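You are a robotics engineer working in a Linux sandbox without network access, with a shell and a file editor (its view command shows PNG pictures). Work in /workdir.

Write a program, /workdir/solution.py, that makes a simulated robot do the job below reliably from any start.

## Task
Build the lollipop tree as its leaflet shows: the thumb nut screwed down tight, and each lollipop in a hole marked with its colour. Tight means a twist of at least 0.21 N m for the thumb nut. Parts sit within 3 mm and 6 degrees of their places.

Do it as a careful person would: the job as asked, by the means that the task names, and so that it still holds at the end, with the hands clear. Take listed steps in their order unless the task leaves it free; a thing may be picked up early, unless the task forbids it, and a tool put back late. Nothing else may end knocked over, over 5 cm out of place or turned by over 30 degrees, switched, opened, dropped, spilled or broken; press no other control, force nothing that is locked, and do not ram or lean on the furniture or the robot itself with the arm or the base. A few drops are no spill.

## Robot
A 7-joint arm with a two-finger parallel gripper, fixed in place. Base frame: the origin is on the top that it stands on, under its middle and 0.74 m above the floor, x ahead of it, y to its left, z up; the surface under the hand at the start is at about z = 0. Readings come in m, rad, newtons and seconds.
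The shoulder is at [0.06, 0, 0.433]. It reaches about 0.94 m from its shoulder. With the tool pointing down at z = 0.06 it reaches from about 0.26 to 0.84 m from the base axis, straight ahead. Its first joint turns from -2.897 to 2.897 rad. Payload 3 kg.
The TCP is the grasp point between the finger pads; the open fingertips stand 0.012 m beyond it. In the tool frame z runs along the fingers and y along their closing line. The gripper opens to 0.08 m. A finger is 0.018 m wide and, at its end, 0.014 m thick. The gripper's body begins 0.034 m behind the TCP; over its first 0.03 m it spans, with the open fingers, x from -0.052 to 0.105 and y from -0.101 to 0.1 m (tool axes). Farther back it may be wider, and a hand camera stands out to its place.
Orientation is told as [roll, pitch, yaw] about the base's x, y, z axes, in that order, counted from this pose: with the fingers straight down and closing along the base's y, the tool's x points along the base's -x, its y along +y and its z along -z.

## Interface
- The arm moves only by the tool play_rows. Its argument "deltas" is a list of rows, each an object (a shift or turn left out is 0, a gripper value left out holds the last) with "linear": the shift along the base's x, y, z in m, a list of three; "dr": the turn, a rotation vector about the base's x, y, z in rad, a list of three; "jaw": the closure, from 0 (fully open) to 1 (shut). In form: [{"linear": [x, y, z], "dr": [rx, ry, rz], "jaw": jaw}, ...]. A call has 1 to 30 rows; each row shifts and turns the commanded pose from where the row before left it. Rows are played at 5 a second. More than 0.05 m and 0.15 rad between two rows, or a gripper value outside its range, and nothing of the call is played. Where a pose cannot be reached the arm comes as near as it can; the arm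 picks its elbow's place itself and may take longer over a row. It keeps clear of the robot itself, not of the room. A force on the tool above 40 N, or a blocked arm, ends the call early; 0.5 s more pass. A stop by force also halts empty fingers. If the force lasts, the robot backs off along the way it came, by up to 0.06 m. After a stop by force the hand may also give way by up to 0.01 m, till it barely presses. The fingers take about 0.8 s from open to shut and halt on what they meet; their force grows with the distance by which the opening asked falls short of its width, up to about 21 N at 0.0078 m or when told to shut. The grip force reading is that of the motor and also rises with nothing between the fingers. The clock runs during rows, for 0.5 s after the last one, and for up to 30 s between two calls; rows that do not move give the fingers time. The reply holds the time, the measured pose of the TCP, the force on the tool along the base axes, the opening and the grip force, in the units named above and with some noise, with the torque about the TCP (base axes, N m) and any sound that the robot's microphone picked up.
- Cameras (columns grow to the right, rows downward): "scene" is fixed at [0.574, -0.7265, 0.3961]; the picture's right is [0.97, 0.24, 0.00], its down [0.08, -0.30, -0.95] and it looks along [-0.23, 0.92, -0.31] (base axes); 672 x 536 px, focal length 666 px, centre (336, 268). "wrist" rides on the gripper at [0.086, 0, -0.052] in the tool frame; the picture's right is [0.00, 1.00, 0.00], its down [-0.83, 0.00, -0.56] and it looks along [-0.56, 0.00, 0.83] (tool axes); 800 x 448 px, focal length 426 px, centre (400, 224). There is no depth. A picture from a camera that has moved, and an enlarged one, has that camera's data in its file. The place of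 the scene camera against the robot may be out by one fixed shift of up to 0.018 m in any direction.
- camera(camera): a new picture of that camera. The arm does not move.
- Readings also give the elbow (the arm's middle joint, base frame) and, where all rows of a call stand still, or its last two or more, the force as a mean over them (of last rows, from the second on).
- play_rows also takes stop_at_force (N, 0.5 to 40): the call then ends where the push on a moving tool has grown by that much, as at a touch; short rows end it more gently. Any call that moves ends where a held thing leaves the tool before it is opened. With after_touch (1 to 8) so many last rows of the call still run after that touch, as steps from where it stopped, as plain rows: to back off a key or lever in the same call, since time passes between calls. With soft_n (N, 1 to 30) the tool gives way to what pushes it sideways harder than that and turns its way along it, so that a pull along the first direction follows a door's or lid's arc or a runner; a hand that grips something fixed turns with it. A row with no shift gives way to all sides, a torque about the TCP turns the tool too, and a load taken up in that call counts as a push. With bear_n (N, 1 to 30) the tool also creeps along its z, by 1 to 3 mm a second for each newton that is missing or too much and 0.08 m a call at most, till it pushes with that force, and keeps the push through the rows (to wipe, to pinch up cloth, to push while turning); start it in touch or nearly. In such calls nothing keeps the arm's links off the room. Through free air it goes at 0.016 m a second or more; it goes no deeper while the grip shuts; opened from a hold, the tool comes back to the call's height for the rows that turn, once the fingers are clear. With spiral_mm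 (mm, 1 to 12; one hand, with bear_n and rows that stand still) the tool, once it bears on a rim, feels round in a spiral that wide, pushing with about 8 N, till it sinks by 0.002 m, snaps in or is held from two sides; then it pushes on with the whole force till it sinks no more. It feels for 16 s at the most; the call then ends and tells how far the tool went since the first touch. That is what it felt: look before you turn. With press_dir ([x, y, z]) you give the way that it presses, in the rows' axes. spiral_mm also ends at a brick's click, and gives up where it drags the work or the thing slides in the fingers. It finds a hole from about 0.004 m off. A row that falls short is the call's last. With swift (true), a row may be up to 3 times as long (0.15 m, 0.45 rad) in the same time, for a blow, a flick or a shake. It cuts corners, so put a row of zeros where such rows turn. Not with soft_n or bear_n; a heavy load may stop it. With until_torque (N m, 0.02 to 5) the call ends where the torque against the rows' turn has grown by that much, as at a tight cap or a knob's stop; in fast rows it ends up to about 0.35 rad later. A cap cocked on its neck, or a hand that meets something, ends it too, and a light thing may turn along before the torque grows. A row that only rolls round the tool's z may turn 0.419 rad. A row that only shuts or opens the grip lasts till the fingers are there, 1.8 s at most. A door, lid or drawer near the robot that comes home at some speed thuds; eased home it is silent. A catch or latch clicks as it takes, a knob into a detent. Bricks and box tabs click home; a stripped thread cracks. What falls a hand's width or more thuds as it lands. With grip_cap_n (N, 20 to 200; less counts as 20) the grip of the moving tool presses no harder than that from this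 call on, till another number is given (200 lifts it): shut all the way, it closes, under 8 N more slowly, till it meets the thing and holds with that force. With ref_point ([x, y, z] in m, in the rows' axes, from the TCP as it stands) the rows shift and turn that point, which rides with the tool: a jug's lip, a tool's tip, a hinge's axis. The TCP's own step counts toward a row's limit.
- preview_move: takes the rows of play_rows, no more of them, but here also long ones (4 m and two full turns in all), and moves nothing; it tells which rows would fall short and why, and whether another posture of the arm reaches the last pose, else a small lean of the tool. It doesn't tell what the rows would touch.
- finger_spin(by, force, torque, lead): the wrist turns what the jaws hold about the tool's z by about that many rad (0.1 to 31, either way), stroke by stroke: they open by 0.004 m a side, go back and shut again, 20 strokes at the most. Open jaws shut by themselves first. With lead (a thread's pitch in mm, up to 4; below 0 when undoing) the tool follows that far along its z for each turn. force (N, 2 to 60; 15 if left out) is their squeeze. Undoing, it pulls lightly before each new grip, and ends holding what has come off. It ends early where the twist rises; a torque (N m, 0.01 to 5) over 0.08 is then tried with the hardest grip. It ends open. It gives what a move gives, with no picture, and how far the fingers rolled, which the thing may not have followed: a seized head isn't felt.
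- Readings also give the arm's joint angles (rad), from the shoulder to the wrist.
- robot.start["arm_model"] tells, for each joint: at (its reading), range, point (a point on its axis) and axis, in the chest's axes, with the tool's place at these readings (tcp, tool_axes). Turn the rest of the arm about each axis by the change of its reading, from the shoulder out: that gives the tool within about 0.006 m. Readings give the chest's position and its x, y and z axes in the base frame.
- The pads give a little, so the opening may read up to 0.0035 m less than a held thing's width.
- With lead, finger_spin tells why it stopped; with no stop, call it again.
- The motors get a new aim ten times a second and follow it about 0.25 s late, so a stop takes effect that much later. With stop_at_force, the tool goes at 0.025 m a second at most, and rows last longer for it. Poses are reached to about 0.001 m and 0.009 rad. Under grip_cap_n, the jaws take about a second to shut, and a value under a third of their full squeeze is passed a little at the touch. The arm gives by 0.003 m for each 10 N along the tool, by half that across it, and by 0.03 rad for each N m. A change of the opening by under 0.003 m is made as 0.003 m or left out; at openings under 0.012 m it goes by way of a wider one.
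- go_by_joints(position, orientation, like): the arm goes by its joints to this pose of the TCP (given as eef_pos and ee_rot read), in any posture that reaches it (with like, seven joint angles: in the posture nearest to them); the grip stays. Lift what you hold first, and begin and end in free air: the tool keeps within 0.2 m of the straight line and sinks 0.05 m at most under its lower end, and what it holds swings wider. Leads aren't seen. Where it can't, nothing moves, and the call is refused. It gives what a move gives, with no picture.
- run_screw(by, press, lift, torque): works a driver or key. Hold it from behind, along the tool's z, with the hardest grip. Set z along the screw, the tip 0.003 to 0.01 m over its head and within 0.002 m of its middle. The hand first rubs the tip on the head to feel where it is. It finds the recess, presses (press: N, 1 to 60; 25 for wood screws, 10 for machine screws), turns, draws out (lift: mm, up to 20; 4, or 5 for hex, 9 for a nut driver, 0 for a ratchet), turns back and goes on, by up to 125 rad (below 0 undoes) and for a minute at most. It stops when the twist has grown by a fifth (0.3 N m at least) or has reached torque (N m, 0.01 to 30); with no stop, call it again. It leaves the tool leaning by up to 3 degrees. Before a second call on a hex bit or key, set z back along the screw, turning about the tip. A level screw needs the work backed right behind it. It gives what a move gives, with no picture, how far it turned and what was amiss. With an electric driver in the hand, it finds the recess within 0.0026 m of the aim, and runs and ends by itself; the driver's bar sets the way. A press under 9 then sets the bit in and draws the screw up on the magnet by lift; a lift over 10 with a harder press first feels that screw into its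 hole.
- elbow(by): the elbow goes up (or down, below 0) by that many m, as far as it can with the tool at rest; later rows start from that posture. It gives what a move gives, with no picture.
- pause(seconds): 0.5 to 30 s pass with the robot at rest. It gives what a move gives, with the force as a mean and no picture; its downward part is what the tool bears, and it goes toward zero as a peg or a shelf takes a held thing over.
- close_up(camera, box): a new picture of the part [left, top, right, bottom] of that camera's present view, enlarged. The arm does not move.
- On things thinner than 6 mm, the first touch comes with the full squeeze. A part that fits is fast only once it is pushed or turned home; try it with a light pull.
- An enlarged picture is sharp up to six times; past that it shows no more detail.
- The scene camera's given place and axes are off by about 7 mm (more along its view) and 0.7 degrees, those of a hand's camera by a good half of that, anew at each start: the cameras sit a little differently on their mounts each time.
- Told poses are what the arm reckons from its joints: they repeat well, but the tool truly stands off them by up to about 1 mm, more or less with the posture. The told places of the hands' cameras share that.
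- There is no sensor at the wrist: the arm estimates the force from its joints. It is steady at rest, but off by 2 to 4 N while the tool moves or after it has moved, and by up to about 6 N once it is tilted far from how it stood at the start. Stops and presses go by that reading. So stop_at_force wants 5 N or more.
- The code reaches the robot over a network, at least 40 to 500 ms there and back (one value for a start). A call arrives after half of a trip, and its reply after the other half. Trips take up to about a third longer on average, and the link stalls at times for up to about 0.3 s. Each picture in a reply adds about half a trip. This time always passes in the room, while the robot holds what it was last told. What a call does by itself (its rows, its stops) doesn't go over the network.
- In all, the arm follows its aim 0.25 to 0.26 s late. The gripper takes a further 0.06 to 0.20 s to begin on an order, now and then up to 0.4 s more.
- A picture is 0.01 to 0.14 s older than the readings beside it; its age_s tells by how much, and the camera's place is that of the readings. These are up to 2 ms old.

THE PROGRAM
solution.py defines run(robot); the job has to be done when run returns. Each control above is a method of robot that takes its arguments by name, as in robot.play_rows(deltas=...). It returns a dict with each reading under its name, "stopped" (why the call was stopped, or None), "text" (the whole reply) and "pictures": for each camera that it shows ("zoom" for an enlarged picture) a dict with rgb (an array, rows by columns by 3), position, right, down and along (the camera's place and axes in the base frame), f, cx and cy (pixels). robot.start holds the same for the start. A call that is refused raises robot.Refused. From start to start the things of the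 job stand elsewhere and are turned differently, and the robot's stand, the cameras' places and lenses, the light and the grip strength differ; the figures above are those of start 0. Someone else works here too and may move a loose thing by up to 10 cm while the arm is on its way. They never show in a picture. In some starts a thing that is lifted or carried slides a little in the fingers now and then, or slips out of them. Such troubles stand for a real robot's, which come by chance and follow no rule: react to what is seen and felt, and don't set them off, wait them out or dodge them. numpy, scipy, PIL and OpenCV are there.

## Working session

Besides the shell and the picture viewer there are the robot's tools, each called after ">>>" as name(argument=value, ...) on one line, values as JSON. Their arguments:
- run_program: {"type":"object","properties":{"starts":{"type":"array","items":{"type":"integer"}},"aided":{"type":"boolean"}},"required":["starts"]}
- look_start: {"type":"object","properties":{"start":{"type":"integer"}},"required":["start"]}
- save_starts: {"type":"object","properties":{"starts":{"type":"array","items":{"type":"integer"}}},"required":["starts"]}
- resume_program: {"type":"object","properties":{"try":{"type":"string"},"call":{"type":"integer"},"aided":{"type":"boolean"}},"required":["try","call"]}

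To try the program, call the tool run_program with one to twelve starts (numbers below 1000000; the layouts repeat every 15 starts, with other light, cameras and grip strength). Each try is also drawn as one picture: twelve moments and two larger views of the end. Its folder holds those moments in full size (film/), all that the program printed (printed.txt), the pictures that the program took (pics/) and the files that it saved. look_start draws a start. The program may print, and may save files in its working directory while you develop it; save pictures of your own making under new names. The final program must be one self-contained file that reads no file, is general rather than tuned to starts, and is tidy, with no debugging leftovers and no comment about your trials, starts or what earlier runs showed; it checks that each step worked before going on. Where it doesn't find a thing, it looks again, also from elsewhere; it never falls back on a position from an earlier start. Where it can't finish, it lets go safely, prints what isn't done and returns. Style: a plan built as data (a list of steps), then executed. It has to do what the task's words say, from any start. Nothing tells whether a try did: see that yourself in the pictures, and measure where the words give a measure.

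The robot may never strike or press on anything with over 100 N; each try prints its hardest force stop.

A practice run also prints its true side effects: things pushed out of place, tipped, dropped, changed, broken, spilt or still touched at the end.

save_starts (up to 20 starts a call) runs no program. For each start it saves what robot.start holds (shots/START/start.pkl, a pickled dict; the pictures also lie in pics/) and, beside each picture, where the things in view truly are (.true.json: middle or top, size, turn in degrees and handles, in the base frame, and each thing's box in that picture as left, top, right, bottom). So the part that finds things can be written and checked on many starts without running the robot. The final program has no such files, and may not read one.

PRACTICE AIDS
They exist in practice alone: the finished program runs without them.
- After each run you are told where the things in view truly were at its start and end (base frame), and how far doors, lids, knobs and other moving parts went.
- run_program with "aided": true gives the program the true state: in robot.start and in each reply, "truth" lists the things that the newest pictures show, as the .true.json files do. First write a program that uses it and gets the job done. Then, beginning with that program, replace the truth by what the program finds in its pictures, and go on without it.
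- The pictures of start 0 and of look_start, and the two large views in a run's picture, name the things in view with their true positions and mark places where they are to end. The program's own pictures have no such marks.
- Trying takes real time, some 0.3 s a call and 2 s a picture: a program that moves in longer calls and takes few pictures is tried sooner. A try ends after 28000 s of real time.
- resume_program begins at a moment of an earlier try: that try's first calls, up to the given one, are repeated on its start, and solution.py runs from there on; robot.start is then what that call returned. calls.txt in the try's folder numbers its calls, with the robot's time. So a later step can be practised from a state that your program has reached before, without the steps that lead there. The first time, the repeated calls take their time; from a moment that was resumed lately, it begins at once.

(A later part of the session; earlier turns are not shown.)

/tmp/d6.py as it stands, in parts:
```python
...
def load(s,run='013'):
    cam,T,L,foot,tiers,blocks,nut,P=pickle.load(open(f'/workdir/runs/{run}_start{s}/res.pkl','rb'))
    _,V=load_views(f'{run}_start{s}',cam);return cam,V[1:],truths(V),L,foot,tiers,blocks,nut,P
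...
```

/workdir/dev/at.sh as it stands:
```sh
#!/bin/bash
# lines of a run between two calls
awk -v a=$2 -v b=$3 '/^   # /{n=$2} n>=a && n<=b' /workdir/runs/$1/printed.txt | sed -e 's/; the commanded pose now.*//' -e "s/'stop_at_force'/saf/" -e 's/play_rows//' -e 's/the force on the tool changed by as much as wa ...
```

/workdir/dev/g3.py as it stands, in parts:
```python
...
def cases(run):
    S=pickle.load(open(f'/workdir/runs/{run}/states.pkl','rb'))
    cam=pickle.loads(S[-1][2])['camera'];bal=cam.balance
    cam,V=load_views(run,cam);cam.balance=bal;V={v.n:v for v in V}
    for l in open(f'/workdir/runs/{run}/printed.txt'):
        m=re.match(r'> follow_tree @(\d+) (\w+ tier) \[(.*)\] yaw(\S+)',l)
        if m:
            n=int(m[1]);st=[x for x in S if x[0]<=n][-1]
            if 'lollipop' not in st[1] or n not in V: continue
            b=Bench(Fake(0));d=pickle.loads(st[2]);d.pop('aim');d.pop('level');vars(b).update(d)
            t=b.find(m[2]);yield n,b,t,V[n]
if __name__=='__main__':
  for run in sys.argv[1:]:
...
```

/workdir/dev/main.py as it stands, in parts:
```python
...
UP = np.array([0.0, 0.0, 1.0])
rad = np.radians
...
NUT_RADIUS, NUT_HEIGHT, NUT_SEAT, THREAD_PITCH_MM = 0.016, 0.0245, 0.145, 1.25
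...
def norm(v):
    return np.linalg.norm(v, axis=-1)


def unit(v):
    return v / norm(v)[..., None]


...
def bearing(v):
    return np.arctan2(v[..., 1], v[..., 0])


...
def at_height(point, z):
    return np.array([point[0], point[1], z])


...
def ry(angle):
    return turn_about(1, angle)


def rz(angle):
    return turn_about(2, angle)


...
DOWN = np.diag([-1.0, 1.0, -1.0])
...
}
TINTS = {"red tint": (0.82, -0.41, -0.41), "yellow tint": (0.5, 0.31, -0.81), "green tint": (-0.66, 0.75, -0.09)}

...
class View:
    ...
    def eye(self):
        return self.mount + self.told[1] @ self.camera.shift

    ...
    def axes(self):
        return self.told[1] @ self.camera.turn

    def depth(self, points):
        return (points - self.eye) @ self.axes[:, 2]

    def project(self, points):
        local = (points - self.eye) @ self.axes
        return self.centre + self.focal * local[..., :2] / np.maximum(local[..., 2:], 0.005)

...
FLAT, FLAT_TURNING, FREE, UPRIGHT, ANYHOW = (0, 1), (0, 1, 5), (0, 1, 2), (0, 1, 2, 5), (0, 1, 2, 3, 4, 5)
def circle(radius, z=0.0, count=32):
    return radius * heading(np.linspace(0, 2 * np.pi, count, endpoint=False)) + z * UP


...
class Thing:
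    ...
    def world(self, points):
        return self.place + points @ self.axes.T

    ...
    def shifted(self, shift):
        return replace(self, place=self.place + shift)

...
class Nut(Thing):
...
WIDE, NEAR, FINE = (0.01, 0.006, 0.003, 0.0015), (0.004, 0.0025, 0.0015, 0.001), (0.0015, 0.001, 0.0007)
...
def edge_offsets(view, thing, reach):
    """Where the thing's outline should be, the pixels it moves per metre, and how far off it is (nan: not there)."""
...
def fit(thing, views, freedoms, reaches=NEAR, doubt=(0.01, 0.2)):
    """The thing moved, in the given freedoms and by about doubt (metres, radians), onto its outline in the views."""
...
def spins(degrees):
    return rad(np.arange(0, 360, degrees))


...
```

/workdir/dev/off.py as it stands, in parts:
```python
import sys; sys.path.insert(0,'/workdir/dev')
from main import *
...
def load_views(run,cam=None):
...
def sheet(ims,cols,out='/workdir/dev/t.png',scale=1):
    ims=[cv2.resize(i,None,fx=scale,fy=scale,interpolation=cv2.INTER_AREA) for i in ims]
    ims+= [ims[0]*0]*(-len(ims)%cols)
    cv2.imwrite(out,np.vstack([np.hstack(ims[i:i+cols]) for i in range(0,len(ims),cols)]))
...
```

```bash
cd /workdir/dev; grep -h -A3 "^> press_down.* 0.002$" ../runs/02[14]_*/printed.txt | grep "^< press" | awk '{printf $3" "}'; cat > g6.py <<'EOF'
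import sys; sys.path.insert(0,'/workdir/dev')
from off import *
def views(run):
    S=pickle.load(open(f'/workdir/runs/{run}/states.pkl','rb'))
    cam=pickle.loads(S[-1][2])['camera'];bal=cam.balance
    cam,V=load_views(run,cam);cam.balance=bal;return {v.n:v for v in V},S
def crop(v,p,r=.024,size=400,pts=None):
    c=v.project(p);h=r*v.focal/v.depth(p);s=size/2/h
    im=cv2.warpAffine(v.rgb[:,:,::-1],np.array([[s,0,size/2-s*(c[0]-.5)-.5],[0,s,size/2-s*(c[1]-.5)-.5]]),(size,size),flags=cv2.INTER_CUBIC)
    if pts is not None:
        for q in (v.project(pts)-c)*s+size/2: cv2.circle(im,(int(q[0]),int(q[1])),1,(255,0,255),-1)
    cv2.putText(im,str(v.n),(3,20),0,.6,(255,0,255),1)
    return im
if __name__=='__main__':
    V,S=views('024_start49');ims=[]
    R=((0.0095,0),(0.0095,0.0057),(0.0155,0.0057),(0.0155,0.019),(0.0125,NUT_HEIGHT),(0.004,0))
    for n,p,up in ((152,(0.3892,-0.4819),1),(210,(0.469,0.2015),0),(275,(0.3268,-0.1539),0),(288,(0.4674,0.2002),0),(346,(0.3795,0.2542),0),(284,(0.4685,0.2029),0)):
        t=Nut('nut',at_height(p,0 if up else NUT_HEIGHT),np.eye(3) if up else DOWN);t=fit(t,[V[n]],FLAT)
        ims.append(crop(V[n],t.world(.012*UP),pts=t.world(np.vstack([circle(*r,24) for r in R]))))
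    sheet(ims,3)
EOF
python g6.py
```

```text
0.0077 0.0078 0.0077 0.0077 0.0077 0.013 0.0128 0.0128 0.0129 0.0074 0.0077 0.0117 0.0116 
```

View /workdir/dev/t.png

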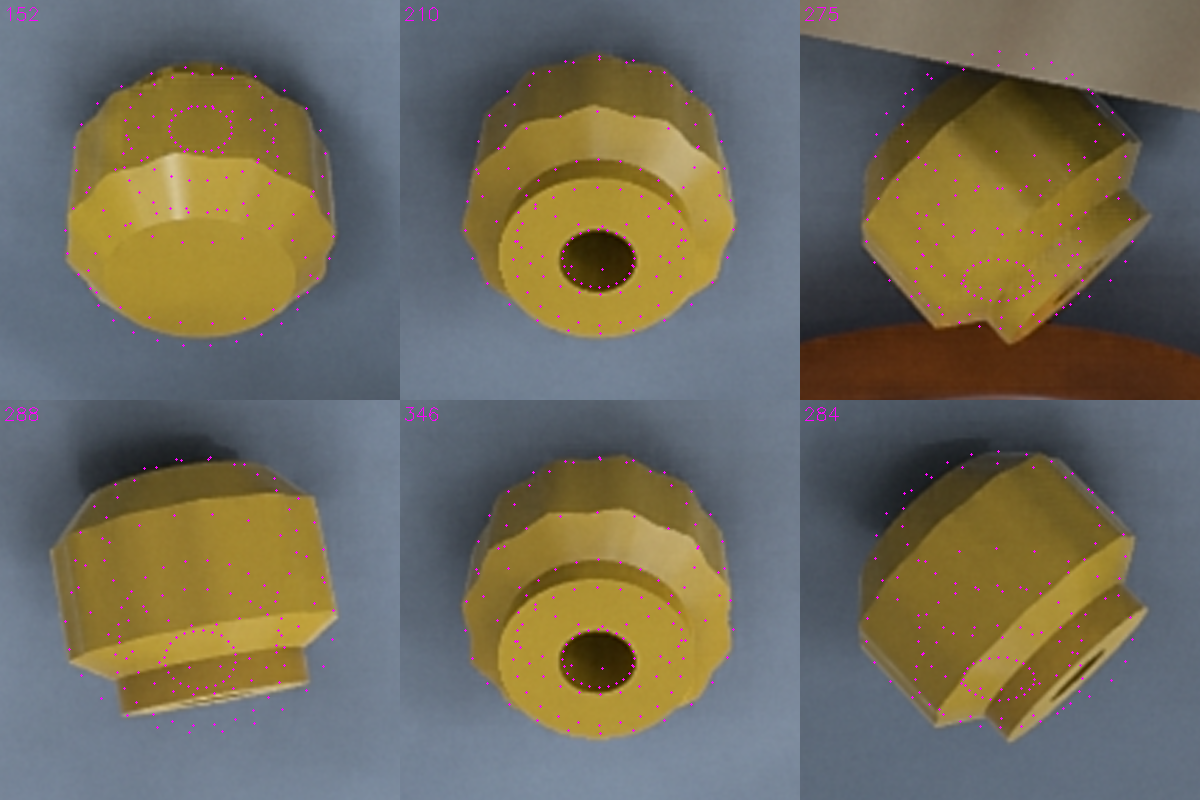

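```bash
cd /workdir/dev; for s in 52 53; do n=$(grep -B6 "^> feel_for_post" ../runs/024_start$s/printed.txt | grep "^> press_down" | head -1 | sed 's/.*@\([0-9]*\).*/\1/'); ./at.sh 024_start$s $((n-1)) $((n+4)) 220 | grep -v "^>.*look_again\|^<.*look_again"; done; cat > g7.py <<'EOF'
from g6 import *
from scipy.optimize import least_squares
V,S=views('024_start49')
P=dict(z1=.007,z2=.0205,r0=.011,r1=.0155,r2=.011,h=.0245)
class N(Nut):
    def patches(s,view): return [('amber',s.world(np.vstack([circle(*r,24) for r in ((P['r0'],0),(P['r1'],P['z1']),(P['r1'],P['z2']),(P['r2'],P['h']))])))]
def rest(spot,axes):
    n=N('nut',spot,axes);p=n.patches(0)[0][1];return n.shifted(spot-at_height(p.mean(0),p[:,2].min()))
ims=[]
for n,p in ((288,(0.4674,0.2002)),(284,(0.4685,0.2029)),(275,(0.3268,-0.1539))):
    v=V[n];c=[fit(rest(at_height(p,0),rz(w)@ry(np.pi/2)),[v],FLAT_TURNING,NEAR) for w in spins(30)]
    sc=[np.nanmean(np.minimum(np.nan_to_num(np.abs(edge_offsets(v,t,.002)[2]),nan=3),3)) for t in c];print(np.round(sc,2))
    t=c[np.argmin(sc)];R=((.011,0),(.011,.0035),(.0155,P['z1']),(.0155,P['z2']),(.011,.0245),(.004,0))
    ims.append(crop(v,t.world(.012*UP),pts=t.world(np.vstack([circle(*r,24) for r in R]))))
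sheet(ims,3)
EOF
python g7.py
```

```text
   # 155 camera
> follow_tree @155 small tier [0.4543 0.092  0.095 ] yaw-38.4 tilt0.0
< follow_tree small tier [0.4544 0.092  0.0946] yaw-38.4 tilt0.0 0.0s
   # 156  {saf: 8, 'rows': 1} t302 [0.4542 0.0918 0.181 ] F [ 1.2  0.2 -0.1] g 0.03 
> press_down @156 [0.4544 0.0919 0.1611] 0.002
   # 157  {saf: 6, 'rows': 13} t304 [0.4545 0.0914 0.174 ] F [ 1.4 -1.6 -1.8] g 0.03 stopped in row 6: touch
< press_down 0.0117 0.0s
> feel_for_post @157
   # 158  {'bear_n': 10, 'spiral_mm': 4, 'press_dir': [0, 0, -1], 'rows': 5} t311 [0.4545 0.0907 0.1697] F [ 2.2  3.5 -2.9] g 0.03 the tool went since the first touch: [0.0, -0.0001, 0.0] | stopped in row 5: it sank and 
> spin_nut @158
   # 159  {'rows': 1} t312 [0.4545 0.0908 0.1697] F [ 1.6  3.5 -2.4] g 0.03 
   # 160 finger_spin {'by': 15.600000000000001, 'force': 15, 'torque': 0.15, 'lead': 1.25} t367 [0.4543 0.0912 0.1662] F [ 1.4  0.7 -0.8] g 0.0472 fingers rolled: 15.603 | strokes: 6
   # 194 camera
> follow_tree @194 small tier [ 0.4482 -0.0317  0.095 ] yaw41.5 tilt0.0
< follow_tree small tier [ 0.4487 -0.0314  0.0952] yaw41.5 tilt0.0 0.0s
   # 195  {saf: 8, 'rows': 1} t351 [ 0.4484 -0.031   0.1805] F [ 0.5 -0.1  1.8] g 0.0304 
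> press_down @195 [ 0.4487 -0.0315  0.1609] 0.002
   # 196  {saf: 6, 'rows': 13} t353 [ 0.4487 -0.0315  0.1731] F [0.8 1.7 0.2] g 0.0304 stopped in row 6: touch
< press_down 0.0116 0.0s
> feel_for_post @196
   # 197  {'bear_n': 10, 'spiral_mm': 4, 'press_dir': [0, 0, -1], 'rows': 5} t360 [ 0.4483 -0.031   0.1689] F [-0.7  1.5 -1.7] g 0.0304 the tool went since the first touch: [0.0, 0.0, 0.0] | stopped in row 5: it sank and
> spin_nut @197
   # 198  {'rows': 1} t361 [ 0.4483 -0.031   0.1689] F [-1.1  1.6 -0.7] g 0.0304 
   # 199 finger_spin {'by': 15.600000000000001, 'force': 15, 'torque': 0.15, 'lead': 1.25} t415 [ 0.4482 -0.031   0.1665] F [-1.1 -1.3 -0.5] g 0.0468 fingers rolled: 15.603 | strokes: 6
[1.58 1.51 2.2  2.06 2.07 2.28 1.77 2.16 2.07 2.1  2.11 1.61]
[1.87 2.47 2.39 2.68 1.93 2.25 2.23 1.85 2.08 2.44 2.33 1.9 ]
[2.51 2.82 2.05 1.96 2.23 2.48 2.39 2.51 2.24 2.06 1.94 2.66]
```

View /workdir/dev/t.png

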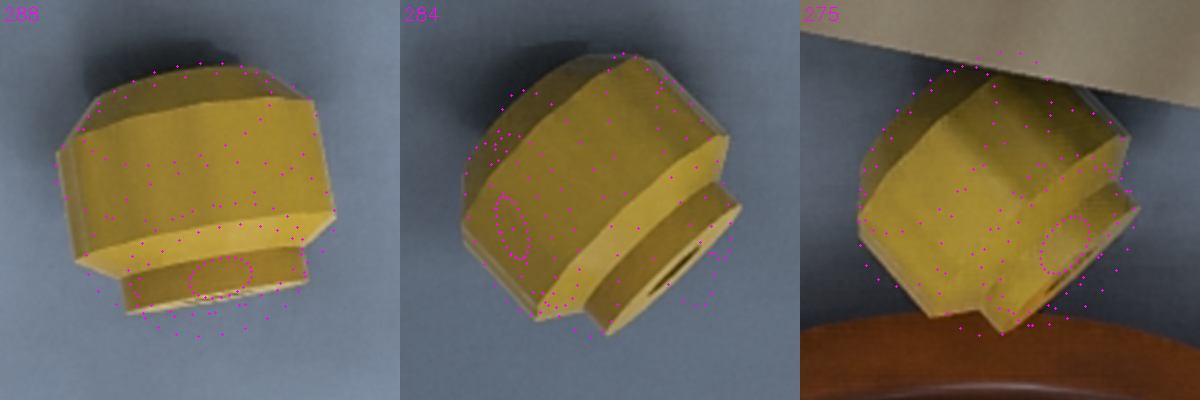

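```bash
cd /workdir/dev; cat > g7.py <<'EOF'
from g6 import *
import main as M
V,S=views('024_start49')
TINTS['shade']=(-.58,-.58,-.58)
PROF=((.011,0),(.0155,.0075),(.0155,.0205),(.011,.0245))
HULL=np.vstack([circle(*r,24) for r in PROF])
class N(Nut):
    def patches(s,view):
        bore=[('shade',s.world(circle(.004,0,24)))]*int(unit(s.place-view.eye)@s.axes[:,2]>.3)
        return [('yellow tint',s.world(HULL))]+bore
def rest(spot,axes):
    n=N('nut',spot,axes);p=n.world(HULL);return n.shifted(spot-at_height(p.mean(0),p[:,2].min()))
def score(t,vs):
    s=0
    for v in vs:
        p,sl,o=edge_offsets(v,t,.0015);e=np.nan_to_num(o/norm(sl),nan=1)
        s+=(np.exp(-(e/.0006)**2)-.4).sum()
    return s
ims=[]
for n,p in ((288,(0.4674,0.2002)),(284,(0.4685,0.2029)),(275,(0.3268,-0.1539)),(152,(0.3892,-0.4819)),(210,(0.469,0.2015)),(176,(0.3748,-0.4303))):
    v=V[n];c=[fit(rest(at_height(p,0),rz(w)@ry(l)),[v],ANYHOW,NEAR,(.002,.3)) for l in rad([0,57,90,138,180]) for w in spins(45 if 0<l<3 else 360)]
    sc=np.array([score(t,[v]) for t in c]);k=np.argsort(-sc)[:6];print(n,[(int(sc[i]),int(np.degrees(np.arccos(c[i].axes[2,2]))),int(np.degrees(bearing(c[i].axes[:,2])))) for i in k], c[k[0]].world(HULL)[:,2].min())
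    t=c[k[0]];R=PROF+((.011,.0035),(.004,0))
    ims.append(crop(v,t.world(.012*UP),pts=t.world(np.vstack([circle(*r,24) for r in R]))))
sheet(ims,3)
EOF
python g7.py
```

```text
288 [(38, 134, 4), (28, 51, -177), (14, 62, -88), (13, 159, 4), (11, 13, 168), (10, 42, -56)] -0.0020353482132158644
284 [(33, 133, 7), (22, 51, -171), (21, 133, 5), (15, 84, -33), (15, 145, -153), (13, 76, 166)] -0.0026126547759574015
275 [(20, 133, -52), (17, 49, 135), (16, 67, 103), (15, 109, -80), (12, 151, -91), (8, 157, -140)] -0.0010348263418966594
152 [(47, 2, -174), (38, 53, 178), (30, 144, 0), (29, 88, -132), (28, 65, -125), (26, 73, 0)] -0.0011002086134679694
210 [(55, 179, 146), (39, 6, -69), (31, 60, -46), (30, 83, -46), (29, 171, -22), (27, 60, -74)] -0.0017965985160913814
176 [(64, 179, 11), (47, 5, -174), (37, 144, 3), (36, 145, 17), (30, 78, -174), (29, 102, 5)] -0.0007502557161369501
```

View /workdir/dev/t.png

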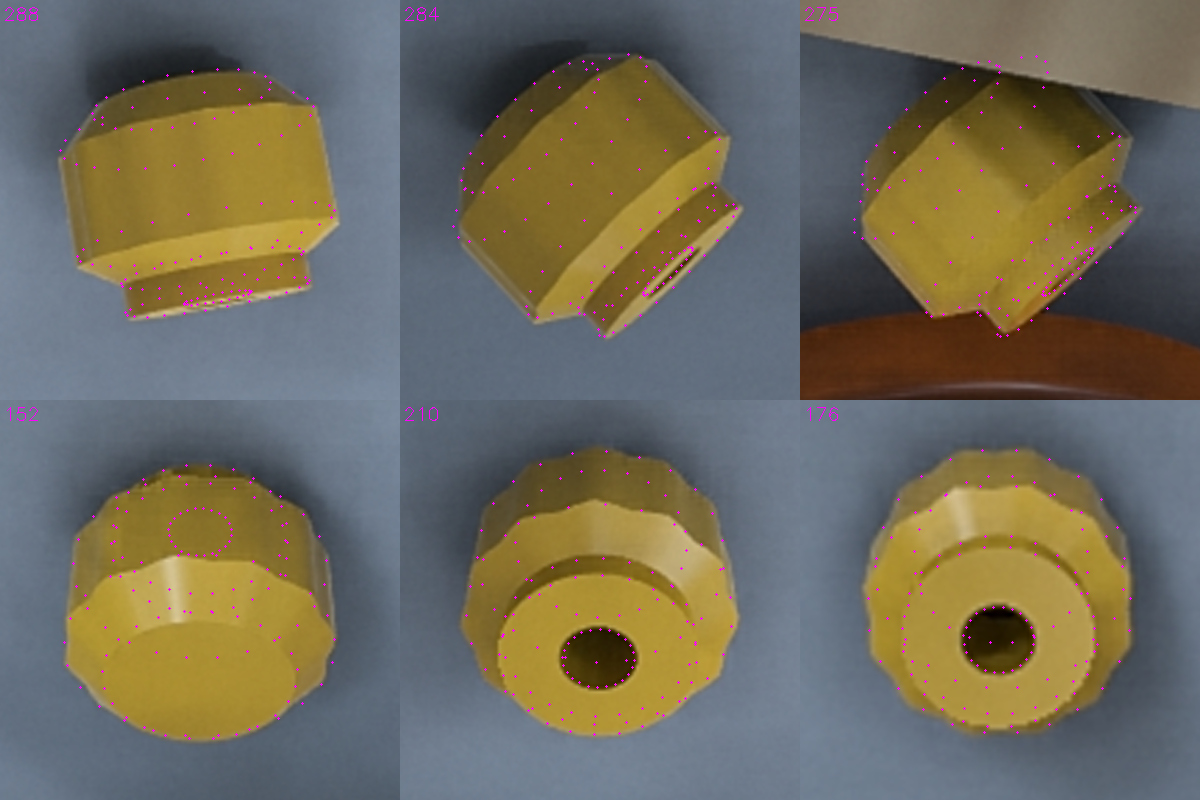

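```bash
cd /workdir; ls; ls dev src; wc -l src/*.py; cat src/a_head.py
```

```text
dev
pics
runs
shots
solution.py
src
start0
dev:
__pycache__
at.sh
bench0.pkl
bench1.pkl
bench10.pkl
bench11.pkl
bench12.pkl
bench13.pkl
bench14.pkl
bench2.pkl
bench3.pkl
bench4.pkl
bench5.pkl
bench6.pkl
bench7.pkl
bench8.pkl
bench9.pkl
build.sh
col.py
dbg.py
ev.sh
exp_nut.py
fake.py
feas.py
feas2.py
g1.py
g2.py
g3.py
g4.py
g5.py
g6.py
g7.py
h.py
held.py
kin.py
kin0.py
m1.py
m2.py
m3.py
m4.py
m5.py
m_scene0.png
m_scene1.png
m_scene2.png
m_wrist0.png
m_wrist1.png
m_wrist2.png
main.py
maps.png
maps.py
mont.py
off.py
ov.py
own.py
pr.sh
sc0.npy
sim.py
sub.py
t.png
t2.png
t3.png
tile.py
tips.py
trace_.py
vis.py
why.py
world0.pkl
world1.pkl
world10.pkl
world11.pkl
world12.pkl
world13.pkl
world14.pkl
world2.pkl
world3.pkl
world4.pkl
world5.pkl
world6.pkl
world7.pkl
world8.pkl
world9.pkl
wrapper.py

src:
a_head.py
b_arm.py
c_robot.py
d_sight.py
e_things.py
f_find.py
g_bench.py
h_plan.py
i_hand.py
j_steps.py
   125 src/a_head.py
   407 src/b_arm.py
    80 src/c_robot.py
   212 src/d_sight.py
   313 src/e_things.py
   328 src/f_find.py
   170 src/g_bench.py
   368 src/h_plan.py
   193 src/i_hand.py
   291 src/j_steps.py
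  2487 total
"""Builds the lollipop tree: two tiers on the post, the thumb nut, then twelve lollipops."""
from collections import Counter
from contextlib import contextmanager, suppress
from dataclasses import dataclass, field, replace
from functools import lru_cache, partial
from itertools import islice, product
from typing import Callable

import cv2
import numpy as np
from scipy.spatial.transform import Rotation

UP = np.array([0.0, 0.0, 1.0])
rad = np.radians


class Trouble(Exception):
    """An attempt did not work out."""


class NoWay(Trouble):
    """No free way was found for a move, so it was not begun."""


# ---------------------------------------------------------------- the kit (metres)

FOOT_RADIUS, FOOT_THICKNESS, COLLAR_RADIUS, COLLAR_TOP = 0.066, 0.016, 0.022, 0.035
POST_SIDE, POST_SHOULDER, STUD_TOP = 0.014, 0.141, 0.158
DISC_THICKNESS, MARK_RADIUS, SINK_RADIUS = 0.0195, 0.010, 0.004
NUT_RADIUS, NUT_HEIGHT, NUT_SEAT, THREAD_PITCH_MM = 0.016, 0.0245, 0.145, 1.25
HEAD_RADIUS, BELT_RADIUS, STICK_RADIUS, STICK_REACH = 0.0127, 0.0134, 0.0019, 0.0805
HEAD_HEIGHT, HOLE_DEPTH, TWIST = 0.0129, 0.016, ((0.003, 0.0175), (0.0062, 0.0255))
BLOCK_LENGTH, BLOCK_HEIGHT, BLOCK_WIDTHS = 0.22, 0.028, {"wide block": 0.11, "long block": 0.055}
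SHEET_WIDTH, SHEET_LENGTH, SHEET_SLOPE, SHEET_DEPTH = 0.42, 0.297, rad(62), 0.195
BENCH_SIDE = 0.58
SHEET_ROWS, SHEET_COLUMNS = (0.0, 0.008, 0.094, 0.181, 0.268, 0.297), (-0.21, -0.2, -0.067, 0.067, 0.2, 0.21)


@dataclass(frozen=True)
class TierKind:
    radius: float
    height: float
    hub: float
    ring: float
    seat: float
    marks: tuple  # colour and angle from a flat of the square bore


LOLLIPOP_COLOURS = ("green", "red", "yellow")
TIERS = {
    "large tier": TierKind(0.09, 0.06, 0.017, 0.077, 0.035,
                           tuple(("yellow" if k % 2 else "red", k * np.pi / 4) for k in range(8))),
    "small tier": TierKind(0.05, 0.05, 0.016, 0.038, 0.095,
                           tuple(("green", k * np.pi / 4) for k in (1, 3, 5, 7))),
}


# ---------------------------------------------------------------- small geometry

def norm(v):
    return np.linalg.norm(v, axis=-1)


def unit(v):
    return v / norm(v)[..., None]


def heading(angle):
    return np.stack([np.cos(angle), np.sin(angle), np.zeros_like(angle)], -1)


def bearing(v):
    return np.arctan2(v[..., 1], v[..., 0])


def wrap(angle, period=2 * np.pi):
    return (angle + period / 2) % period - period / 2


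def at_height(point, z):
    return np.array([point[0], point[1], z])


def turn_about(axis, angle):
    angle = np.asarray(angle, float)
    i, j = (axis + 1) % 3, (axis + 2) % 3
    matrix = np.zeros(angle.shape + (3, 3))
    matrix[..., axis, axis] = 1
    matrix[..., i, i] = matrix[..., j, j] = np.cos(angle)
    matrix[..., j, i] = np.sin(angle)
    matrix[..., i, j] = -matrix[..., j, i]
    return matrix


def rx(angle):
    return turn_about(0, angle)


def ry(angle):
    return turn_about(1, angle)


def rz(angle):
    return turn_about(2, angle)


def turned(vector):
    return Rotation.from_rotvec(vector).as_matrix()


def turn_between(start, end):
    return Rotation.from_matrix(end @ np.swapaxes(start, -1, -2)).as_rotvec()


def swing(a, b):
    """The least rotation that takes unit vector a to unit vector b."""
    axis = np.cross(a, b)
    return turned(axis / np.maximum(norm(axis), 1e-9)[..., None]
                  * np.arctan2(norm(axis), (a * b).sum(-1))[..., None])


def grid(*axes):
    return [a.ravel() for a in np.meshgrid(*axes, indexing="ij")]
```

```bash
cd /workdir; cat src/j_steps.py
```

```text
# ---------------------------------------------------------------- the steps

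STROKE, SEATING_TWIST = 2.6, 0.15
TIGHTENING_TWISTS = 0.3, 0.3, 0.26, 0.23, 0.23  # the lower ones are for fingers that slip at the higher ones
HOLE_CAPTURE = 0.0013  # how far off a hole's middle a tip still slips in


def measure_post(bench):
    """Looks down on the post for its exact place and the heading of its flats."""
    foot = bench.find("foot")
    distance, azimuth, tilt, roll = grid([0.15, 0.19, 0.25], spins(45), rad([0, 6, 12]), spins(20))
    distance, azimuth, tilt, roll = (a[(tilt > 0) | (azimuth == 0)] for a in (distance, azimuth, tilt, roll))
    view = bench.look_at(foot.place + POST_SHOULDER * UP, distance, azimuth, tilt, roll, 8 * distance + 8 * tilt)
    seen = bench.look_again(foot, view, reaches=WIDE)
    post = find_post(bench.zoom(view, seen.world(circle(0.016, POST_SHOULDER))), seen)
    foot.place, foot.axes, bench.post_measured = post.place, post.axes, True


def slide_foot(bench, site):
    """Moves the foot by its post, just clear of the table."""
    arm, foot, lift = bench.arm, bench.find("foot"), 0.008 * UP
    room = bench.room(foot)
    for visit in visits(bench, room, [foot.taken_as(Post)], POST_HOLDS, spins(90)):
        place, axes = tool_poses(site.place, site.axes, visit.held.place, visit.held.axes)
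        above = settle(visit.empty.q, place + visit.empty.shifts[-1], axes)
        path = None if above is None else track(above, [place], axes)
        if path is not None and clearance(room, path, visit.gap).min() > 0.01:
            take(bench, replace(visit, thing=foot, loaded=replace(visit.loaded, shifts=np.array([0 * lift, lift]))))
            arm.move(place + lift, axes, step=0.012)
            arm.move(arm.aim[0] - 1.2 * lift, stop_at_force=8)
            foot, bench.post_measured = bench.held.moved(arm.place, arm.axes), False
            return let_go(bench, visit, Foot("foot", at_height(foot.place, 0), rz(foot.yaw)))
    raise NoWay("there is no way to slide the foot")


def clear_site(bench):
    """Shifts a part from beside the foot, as long as there is one that the tree would keep the hand from."""
    parts = crowding(bench)
    if parts:
        return make_room_for(bench, parts)
    bench.cleared_at = bench.find("foot").place


def place_foot(bench):
    """Slides the foot to where the hand can reach all the holes, unless it stands so."""
    measure_post(bench)
    site = better_site(bench)
    if site:
        return slide_foot(bench, site)
    bench.handy_at = bench.find("foot").place


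def foot_stayed(bench, place):
    """Whether the foot still stands at the place, or has been built on."""
    built_on = bench.screwed_down or any(map(bench.on_post, bench.named("large tier")))
    return built_on or (place is not None and any(norm(foot.place - place) < 0.01 for foot in bench.named("foot")))


def measure_held_tier(bench):
    view = bench.picture()
    tier = fit(bench.held.moved(*view.hand), [view], ANYHOW, WIDE, (0.002, 0.04))
    if not confirmed(tier, [view]):
        raise Trouble(f"the {tier.name} is askew in the fingers")
    bench.held = fit(tier.taken_as(WholeTier), [view], ANYHOW, FINE, (0.001, 0.02)).taken_as(Tier).seen_from(*view.hand)


def feel_for_post(bench):
    bench.arm.play([{}] * 5, bear_n=10, spiral_mm=4, press_dir=[0, 0, -1])


def lower_tier(bench, visit, seat):
    """Threads the held tier on the post and lowers it to its seat."""
    measure_held_tier(bench)
    place, axes = tool_poses(seat.place, seat.axes, bench.held.place, bench.held.axes)
    come_in(bench, visit.loaded, place, axes, short=STUD_TOP + 0.006 - seat.place[2])
    for attempt in range(4):
        above = press_down(bench, place, 0.004, 10)
        if above < 0.003:
            break
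        if attempt % 2:
            feel_for_post(bench)
    if abs(above) > 0.004:
        raise Trouble(f"the {seat.name} did not slide down to its seat")


def mount_tier(bench, name):
    if not bench.post_measured and not bench.mounted("large tier") and not bench.on_post(bench.find(name)):
        measure_post(bench)
    tier, foot = bench.find(name), bench.find("foot")
    seat = Tier(name, at_height(foot.place, tier.kind.seat), foot.axes)
    pick = pick_for_post(bench, tier, seat, spins(90),
                         lambda places, axes, _: 0.6 * np.abs(wrap(bearing(axes[..., 2]) - tier.yaw, np.pi / 2)))
    if pick is None:
        return make_room_for(bench, [tier])
    take(bench, pick)
    with trying(bench, pick):
        measure_held_tier(bench)
        visit = carry(bench, fittings(bench, bench.room(), [seat], bench.holds.only(bench.held), spins(90)))
        with trying(bench, visit):
            lower_tier(bench, visit, seat)
    let_go(bench, visit, seat)
    bench.follow_tree(seat, bench.picture())


def wound_wrist(places, axes, _):
    """How much a hand that points down is disliked for a last joint that is not wound back for a stroke."""
    wrist = bearing(places - SHOULDER) - bearing(-axes[..., 0])
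    return 3 * np.maximum(0, np.abs(wrap(wrist - (JOINT_LOW[6] + JOINT_HIGH[6] - STROKE) / 2)) - 0.4)


def set_nut_on_stud(bench, pick, seat):
    take(bench, pick)
    visit = carry(bench, fittings(bench, bench.room(), [seat], bench.holds.only(bench.held), spins(10), wound_wrist))
    axis = bench.follow_tree(bench.find("small tier"), bench.picture()).place
    place, axes = tool_poses(at_height(axis, NUT_SEAT), seat.axes, bench.held.place, bench.held.axes)
    come_in(bench, visit.loaded, place, axes, short=STUD_TOP + 0.006 - NUT_SEAT)
    if press_down(bench, place, 0.002, 6) > 0.011:
        feel_for_post(bench)
    if not 0.002 < bench.arm.place[2] - place[2] < 0.012:
        raise Trouble("the nut did not settle on the stud")
    bench.held = None
    bench.things.append(replace(seat, place=at_height(axis, NUT_SEAT)))


def twist_nut(arm, wound_back, by, force, torque):
    """Turns the nut in strokes from a pose of the hand, and tells whether the twist rose to the torque."""
    arm.move(arm.aim[0], wound_back)
    try:
        reply = arm.call("finger_spin", by=by, force=force, torque=torque, lead=THREAD_PITCH_MM)
    finally:
        arm.aim = arm.place, arm.axes
        arm.grip(nut_holds().gaps[1])
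    return "torque" in (reply["stopped"] or "")


def spin_nut(bench):
    """Runs the nut down, tightens it with the hardest grip, and tells whether it was felt to be tight."""
    twist = partial(twist_nut, bench.arm, bench.arm.aim[1])
    seated = any(twist(6 * STROKE, 15, SEATING_TWIST) for _ in range(6))
    tight = any(twist(STROKE / 2, 60, torque) for torque in TIGHTENING_TWISTS)
    bench.way_out = bench.arm.place + np.array([0 * UP, 0.06 * UP])
    withdraw(bench)
    return seated and tight


def screw_nut(bench):
    nut = bench.find("nut")
    seat = Nut("nut", at_height(bench.find("foot").place, NUT_SEAT), np.eye(3))
    if bench.on_post(nut):
        approach(bench, need(first(picks(bench, bench.room(nut), nut, nut_holds(), dislike=wound_wrist)), "reach the nut"))
    elif pick := pick_for_post(bench, nut, seat, spins(10)):
        set_nut_on_stud(bench, pick, seat)
    else:
        return make_room_for(bench, [nut])
    tight = spin_nut(bench)
    view = bench.picture()
    for name in TIERS:
        bench.follow_tree(bench.find(name), view)
    nut = bench.find("nut")
    nut.place = at_height(nut.place, NUT_SEAT)
    if abs(bench.look_again(nut, view, (2,), WIDE).place[2] - NUT_SEAT) > 0.003:
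        raise Trouble("the nut did not come down to its seat")
    bench.screwed_down, bench.nut_tight = True, tight


def hover_over_hole(bench, colour):
    """Holds the lollipop upright with its tip just over a free hole, and returns the visit and a picture from there."""
    for _ in range(3):
        withdraw(bench)
        visit = carry(bench, plantings(bench, standing_in(bench, colour), bench.holds.only(bench.held)))
        with trying(bench, visit):
            views = [bench.picture()]
            come_in(bench, visit.loaded, visit.place, visit.axes, short=HOLE_DEPTH + 0.01)
        views.append(bench.picture())
        bench.held = find_held_lollipop(views, visit.held)
        if norm(bench.held.stick - visit.held.stick) < 0.06 and norm(bench.held.place - visit.held.place) < 0.003:
            break
    return visit, views[-1]


def put_tip_in(bench, hole):
    """Lowers the stick into the hole and tells whether it went in; after a miss, tries the likeliest spot that is left."""
    arm = bench.arm

    def tip():
        return bench.held.moved(arm.place, arm.axes).tip

    along, across = grid(np.arange(-0.008, 0.0081, 0.0004), np.arange(-0.004, 0.0041, 0.0004))
    sight = arm.axes @ (bench.held.tip - bench.camera.seat)
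    spots = hole + np.column_stack([along, across, 0 * along]) @ rz(bearing(sight)).T
    odds = (1 + (along / 0.003) ** 2 + (across / 0.0014) ** 2) ** -2
    caught = np.exp(-(norm(spots[:, None] - spots) / HOLE_CAPTURE) ** 4)
    for _ in range(10):
        spot = spots[(caught @ odds).argmax()]
        for height in (0.007, 0.005, 0.0035):
            if arm.move(arm.aim[0] + spot + height * UP - tip(), step=0.004):
                return False
            if norm((spot - tip())[:2]) < 0.0005:
                break
        if press_down(bench, arm.place + (hole - tip() - HOLE_DEPTH)[2] * UP, 0.0015, 10) < HOLE_DEPTH / 2:
            return True
        odds = odds * (1 - 0.85 * caught[norm(spots - tip()).argmin()])
        arm.move(arm.aim[0] + 0.008 * UP)
    return False


def stand_in_hole(bench, colour):
    """Puts the held lollipop into a free hole of its colour, and returns the visit and the hole."""
    for _ in range(2):
        visit, view = hover_over_hole(bench, colour)
        tier, k = min(bench.holes(colour), key=lambda hole: norm(hole[0].holes()[hole[1]][1] - visit.thing.tip))
        hole = bench.follow_tree(tier, view).holes()[k][1]
        if put_tip_in(bench, hole):
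            return visit, hole
        bench.setbacks.append(visit)
    raise Trouble(f"the {bench.held.title} did not find its hole")


def plant_lollipop(bench, colour):
    if not bench.loose(colour) or not standing_in(bench, colour):
        raise Trouble(f"no {colour} lollipop or no hole for it was found")
    pick = pick_for_planting(bench, colour)
    if pick is None:
        return make_room_for(bench, bench.loose(colour))
    take(bench, pick)
    with trying(bench, pick):
        bench.held = find_held_lollipop([bench.picture()], bench.held)
        visit, hole = stand_in_hole(bench, colour)
    lollipop = standing(colour, hole)
    let_go(bench, visit, lollipop)
    bench.look_again(lollipop.taken_as(WrappedHead), bench.picture(), FREE, WIDE)


def planted_enough(bench, colour, count):
    return sum(map(bool, bench.planted(colour))) >= count


# ---------------------------------------------------------------- the plan

@dataclass(frozen=True)
class Step:
    goal: str
    act: Callable
    done: Callable
    vital: bool = True  # whether the later steps depend on it
    patience: int = 18  # each try uses up one, and a trouble two more


PLAN = [
    Step("the parts found", take_stock, lambda bench: bench.known, patience=60),
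    Step("room round the foot", clear_site, lambda bench: foot_stayed(bench, bench.cleared_at), vital=False),
    Step("the foot within reach", place_foot, lambda bench: foot_stayed(bench, bench.handy_at), vital=False, patience=9),
    *(Step(f"the {name} on the post", partial(mount_tier, name=name), partial(Bench.mounted, name=name))
      for name in TIERS),
    Step("the thumb nut screwed down", screw_nut, lambda bench: bench.screwed_down),
    Step("the thumb nut tight", screw_nut, lambda bench: bench.nut_tight, vital=False, patience=4),
    *(Step(f"{colour} lollipop {count} in its hole", partial(plant_lollipop, colour=colour),
           partial(planted_enough, colour=colour, count=count), vital=False)
      for colour in LOLLIPOP_COLOURS for count in (1, 2, 3, 4)),
    Step("the tree looked over", take_stock, lambda bench: bench.checked),
]


def next_step(bench, spent):
    """The first step that is not done and is still worth a try, or None."""
    for step in PLAN:
        if not step.done(bench):
            if spent[step] < step.patience:
                return step
            if step.vital:
                return None
    return None


def run(robot):
    bench, spent = Bench(robot), Counter()
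    while step := next_step(bench, spent):
        spent[step] += 1
        bench.checked = False
        try:
            step.act(bench)
        except Trouble as trouble:
            print(f"{step.goal}: {trouble}; looking again")
            spent[step] += 2
            bench.known = False
    with suppress(Trouble):
        abandon(bench)
    undone = [step.goal for step in PLAN if not step.done(bench)]
    print("Not done: " + "; ".join(undone) if undone else "The tree is built.")
```

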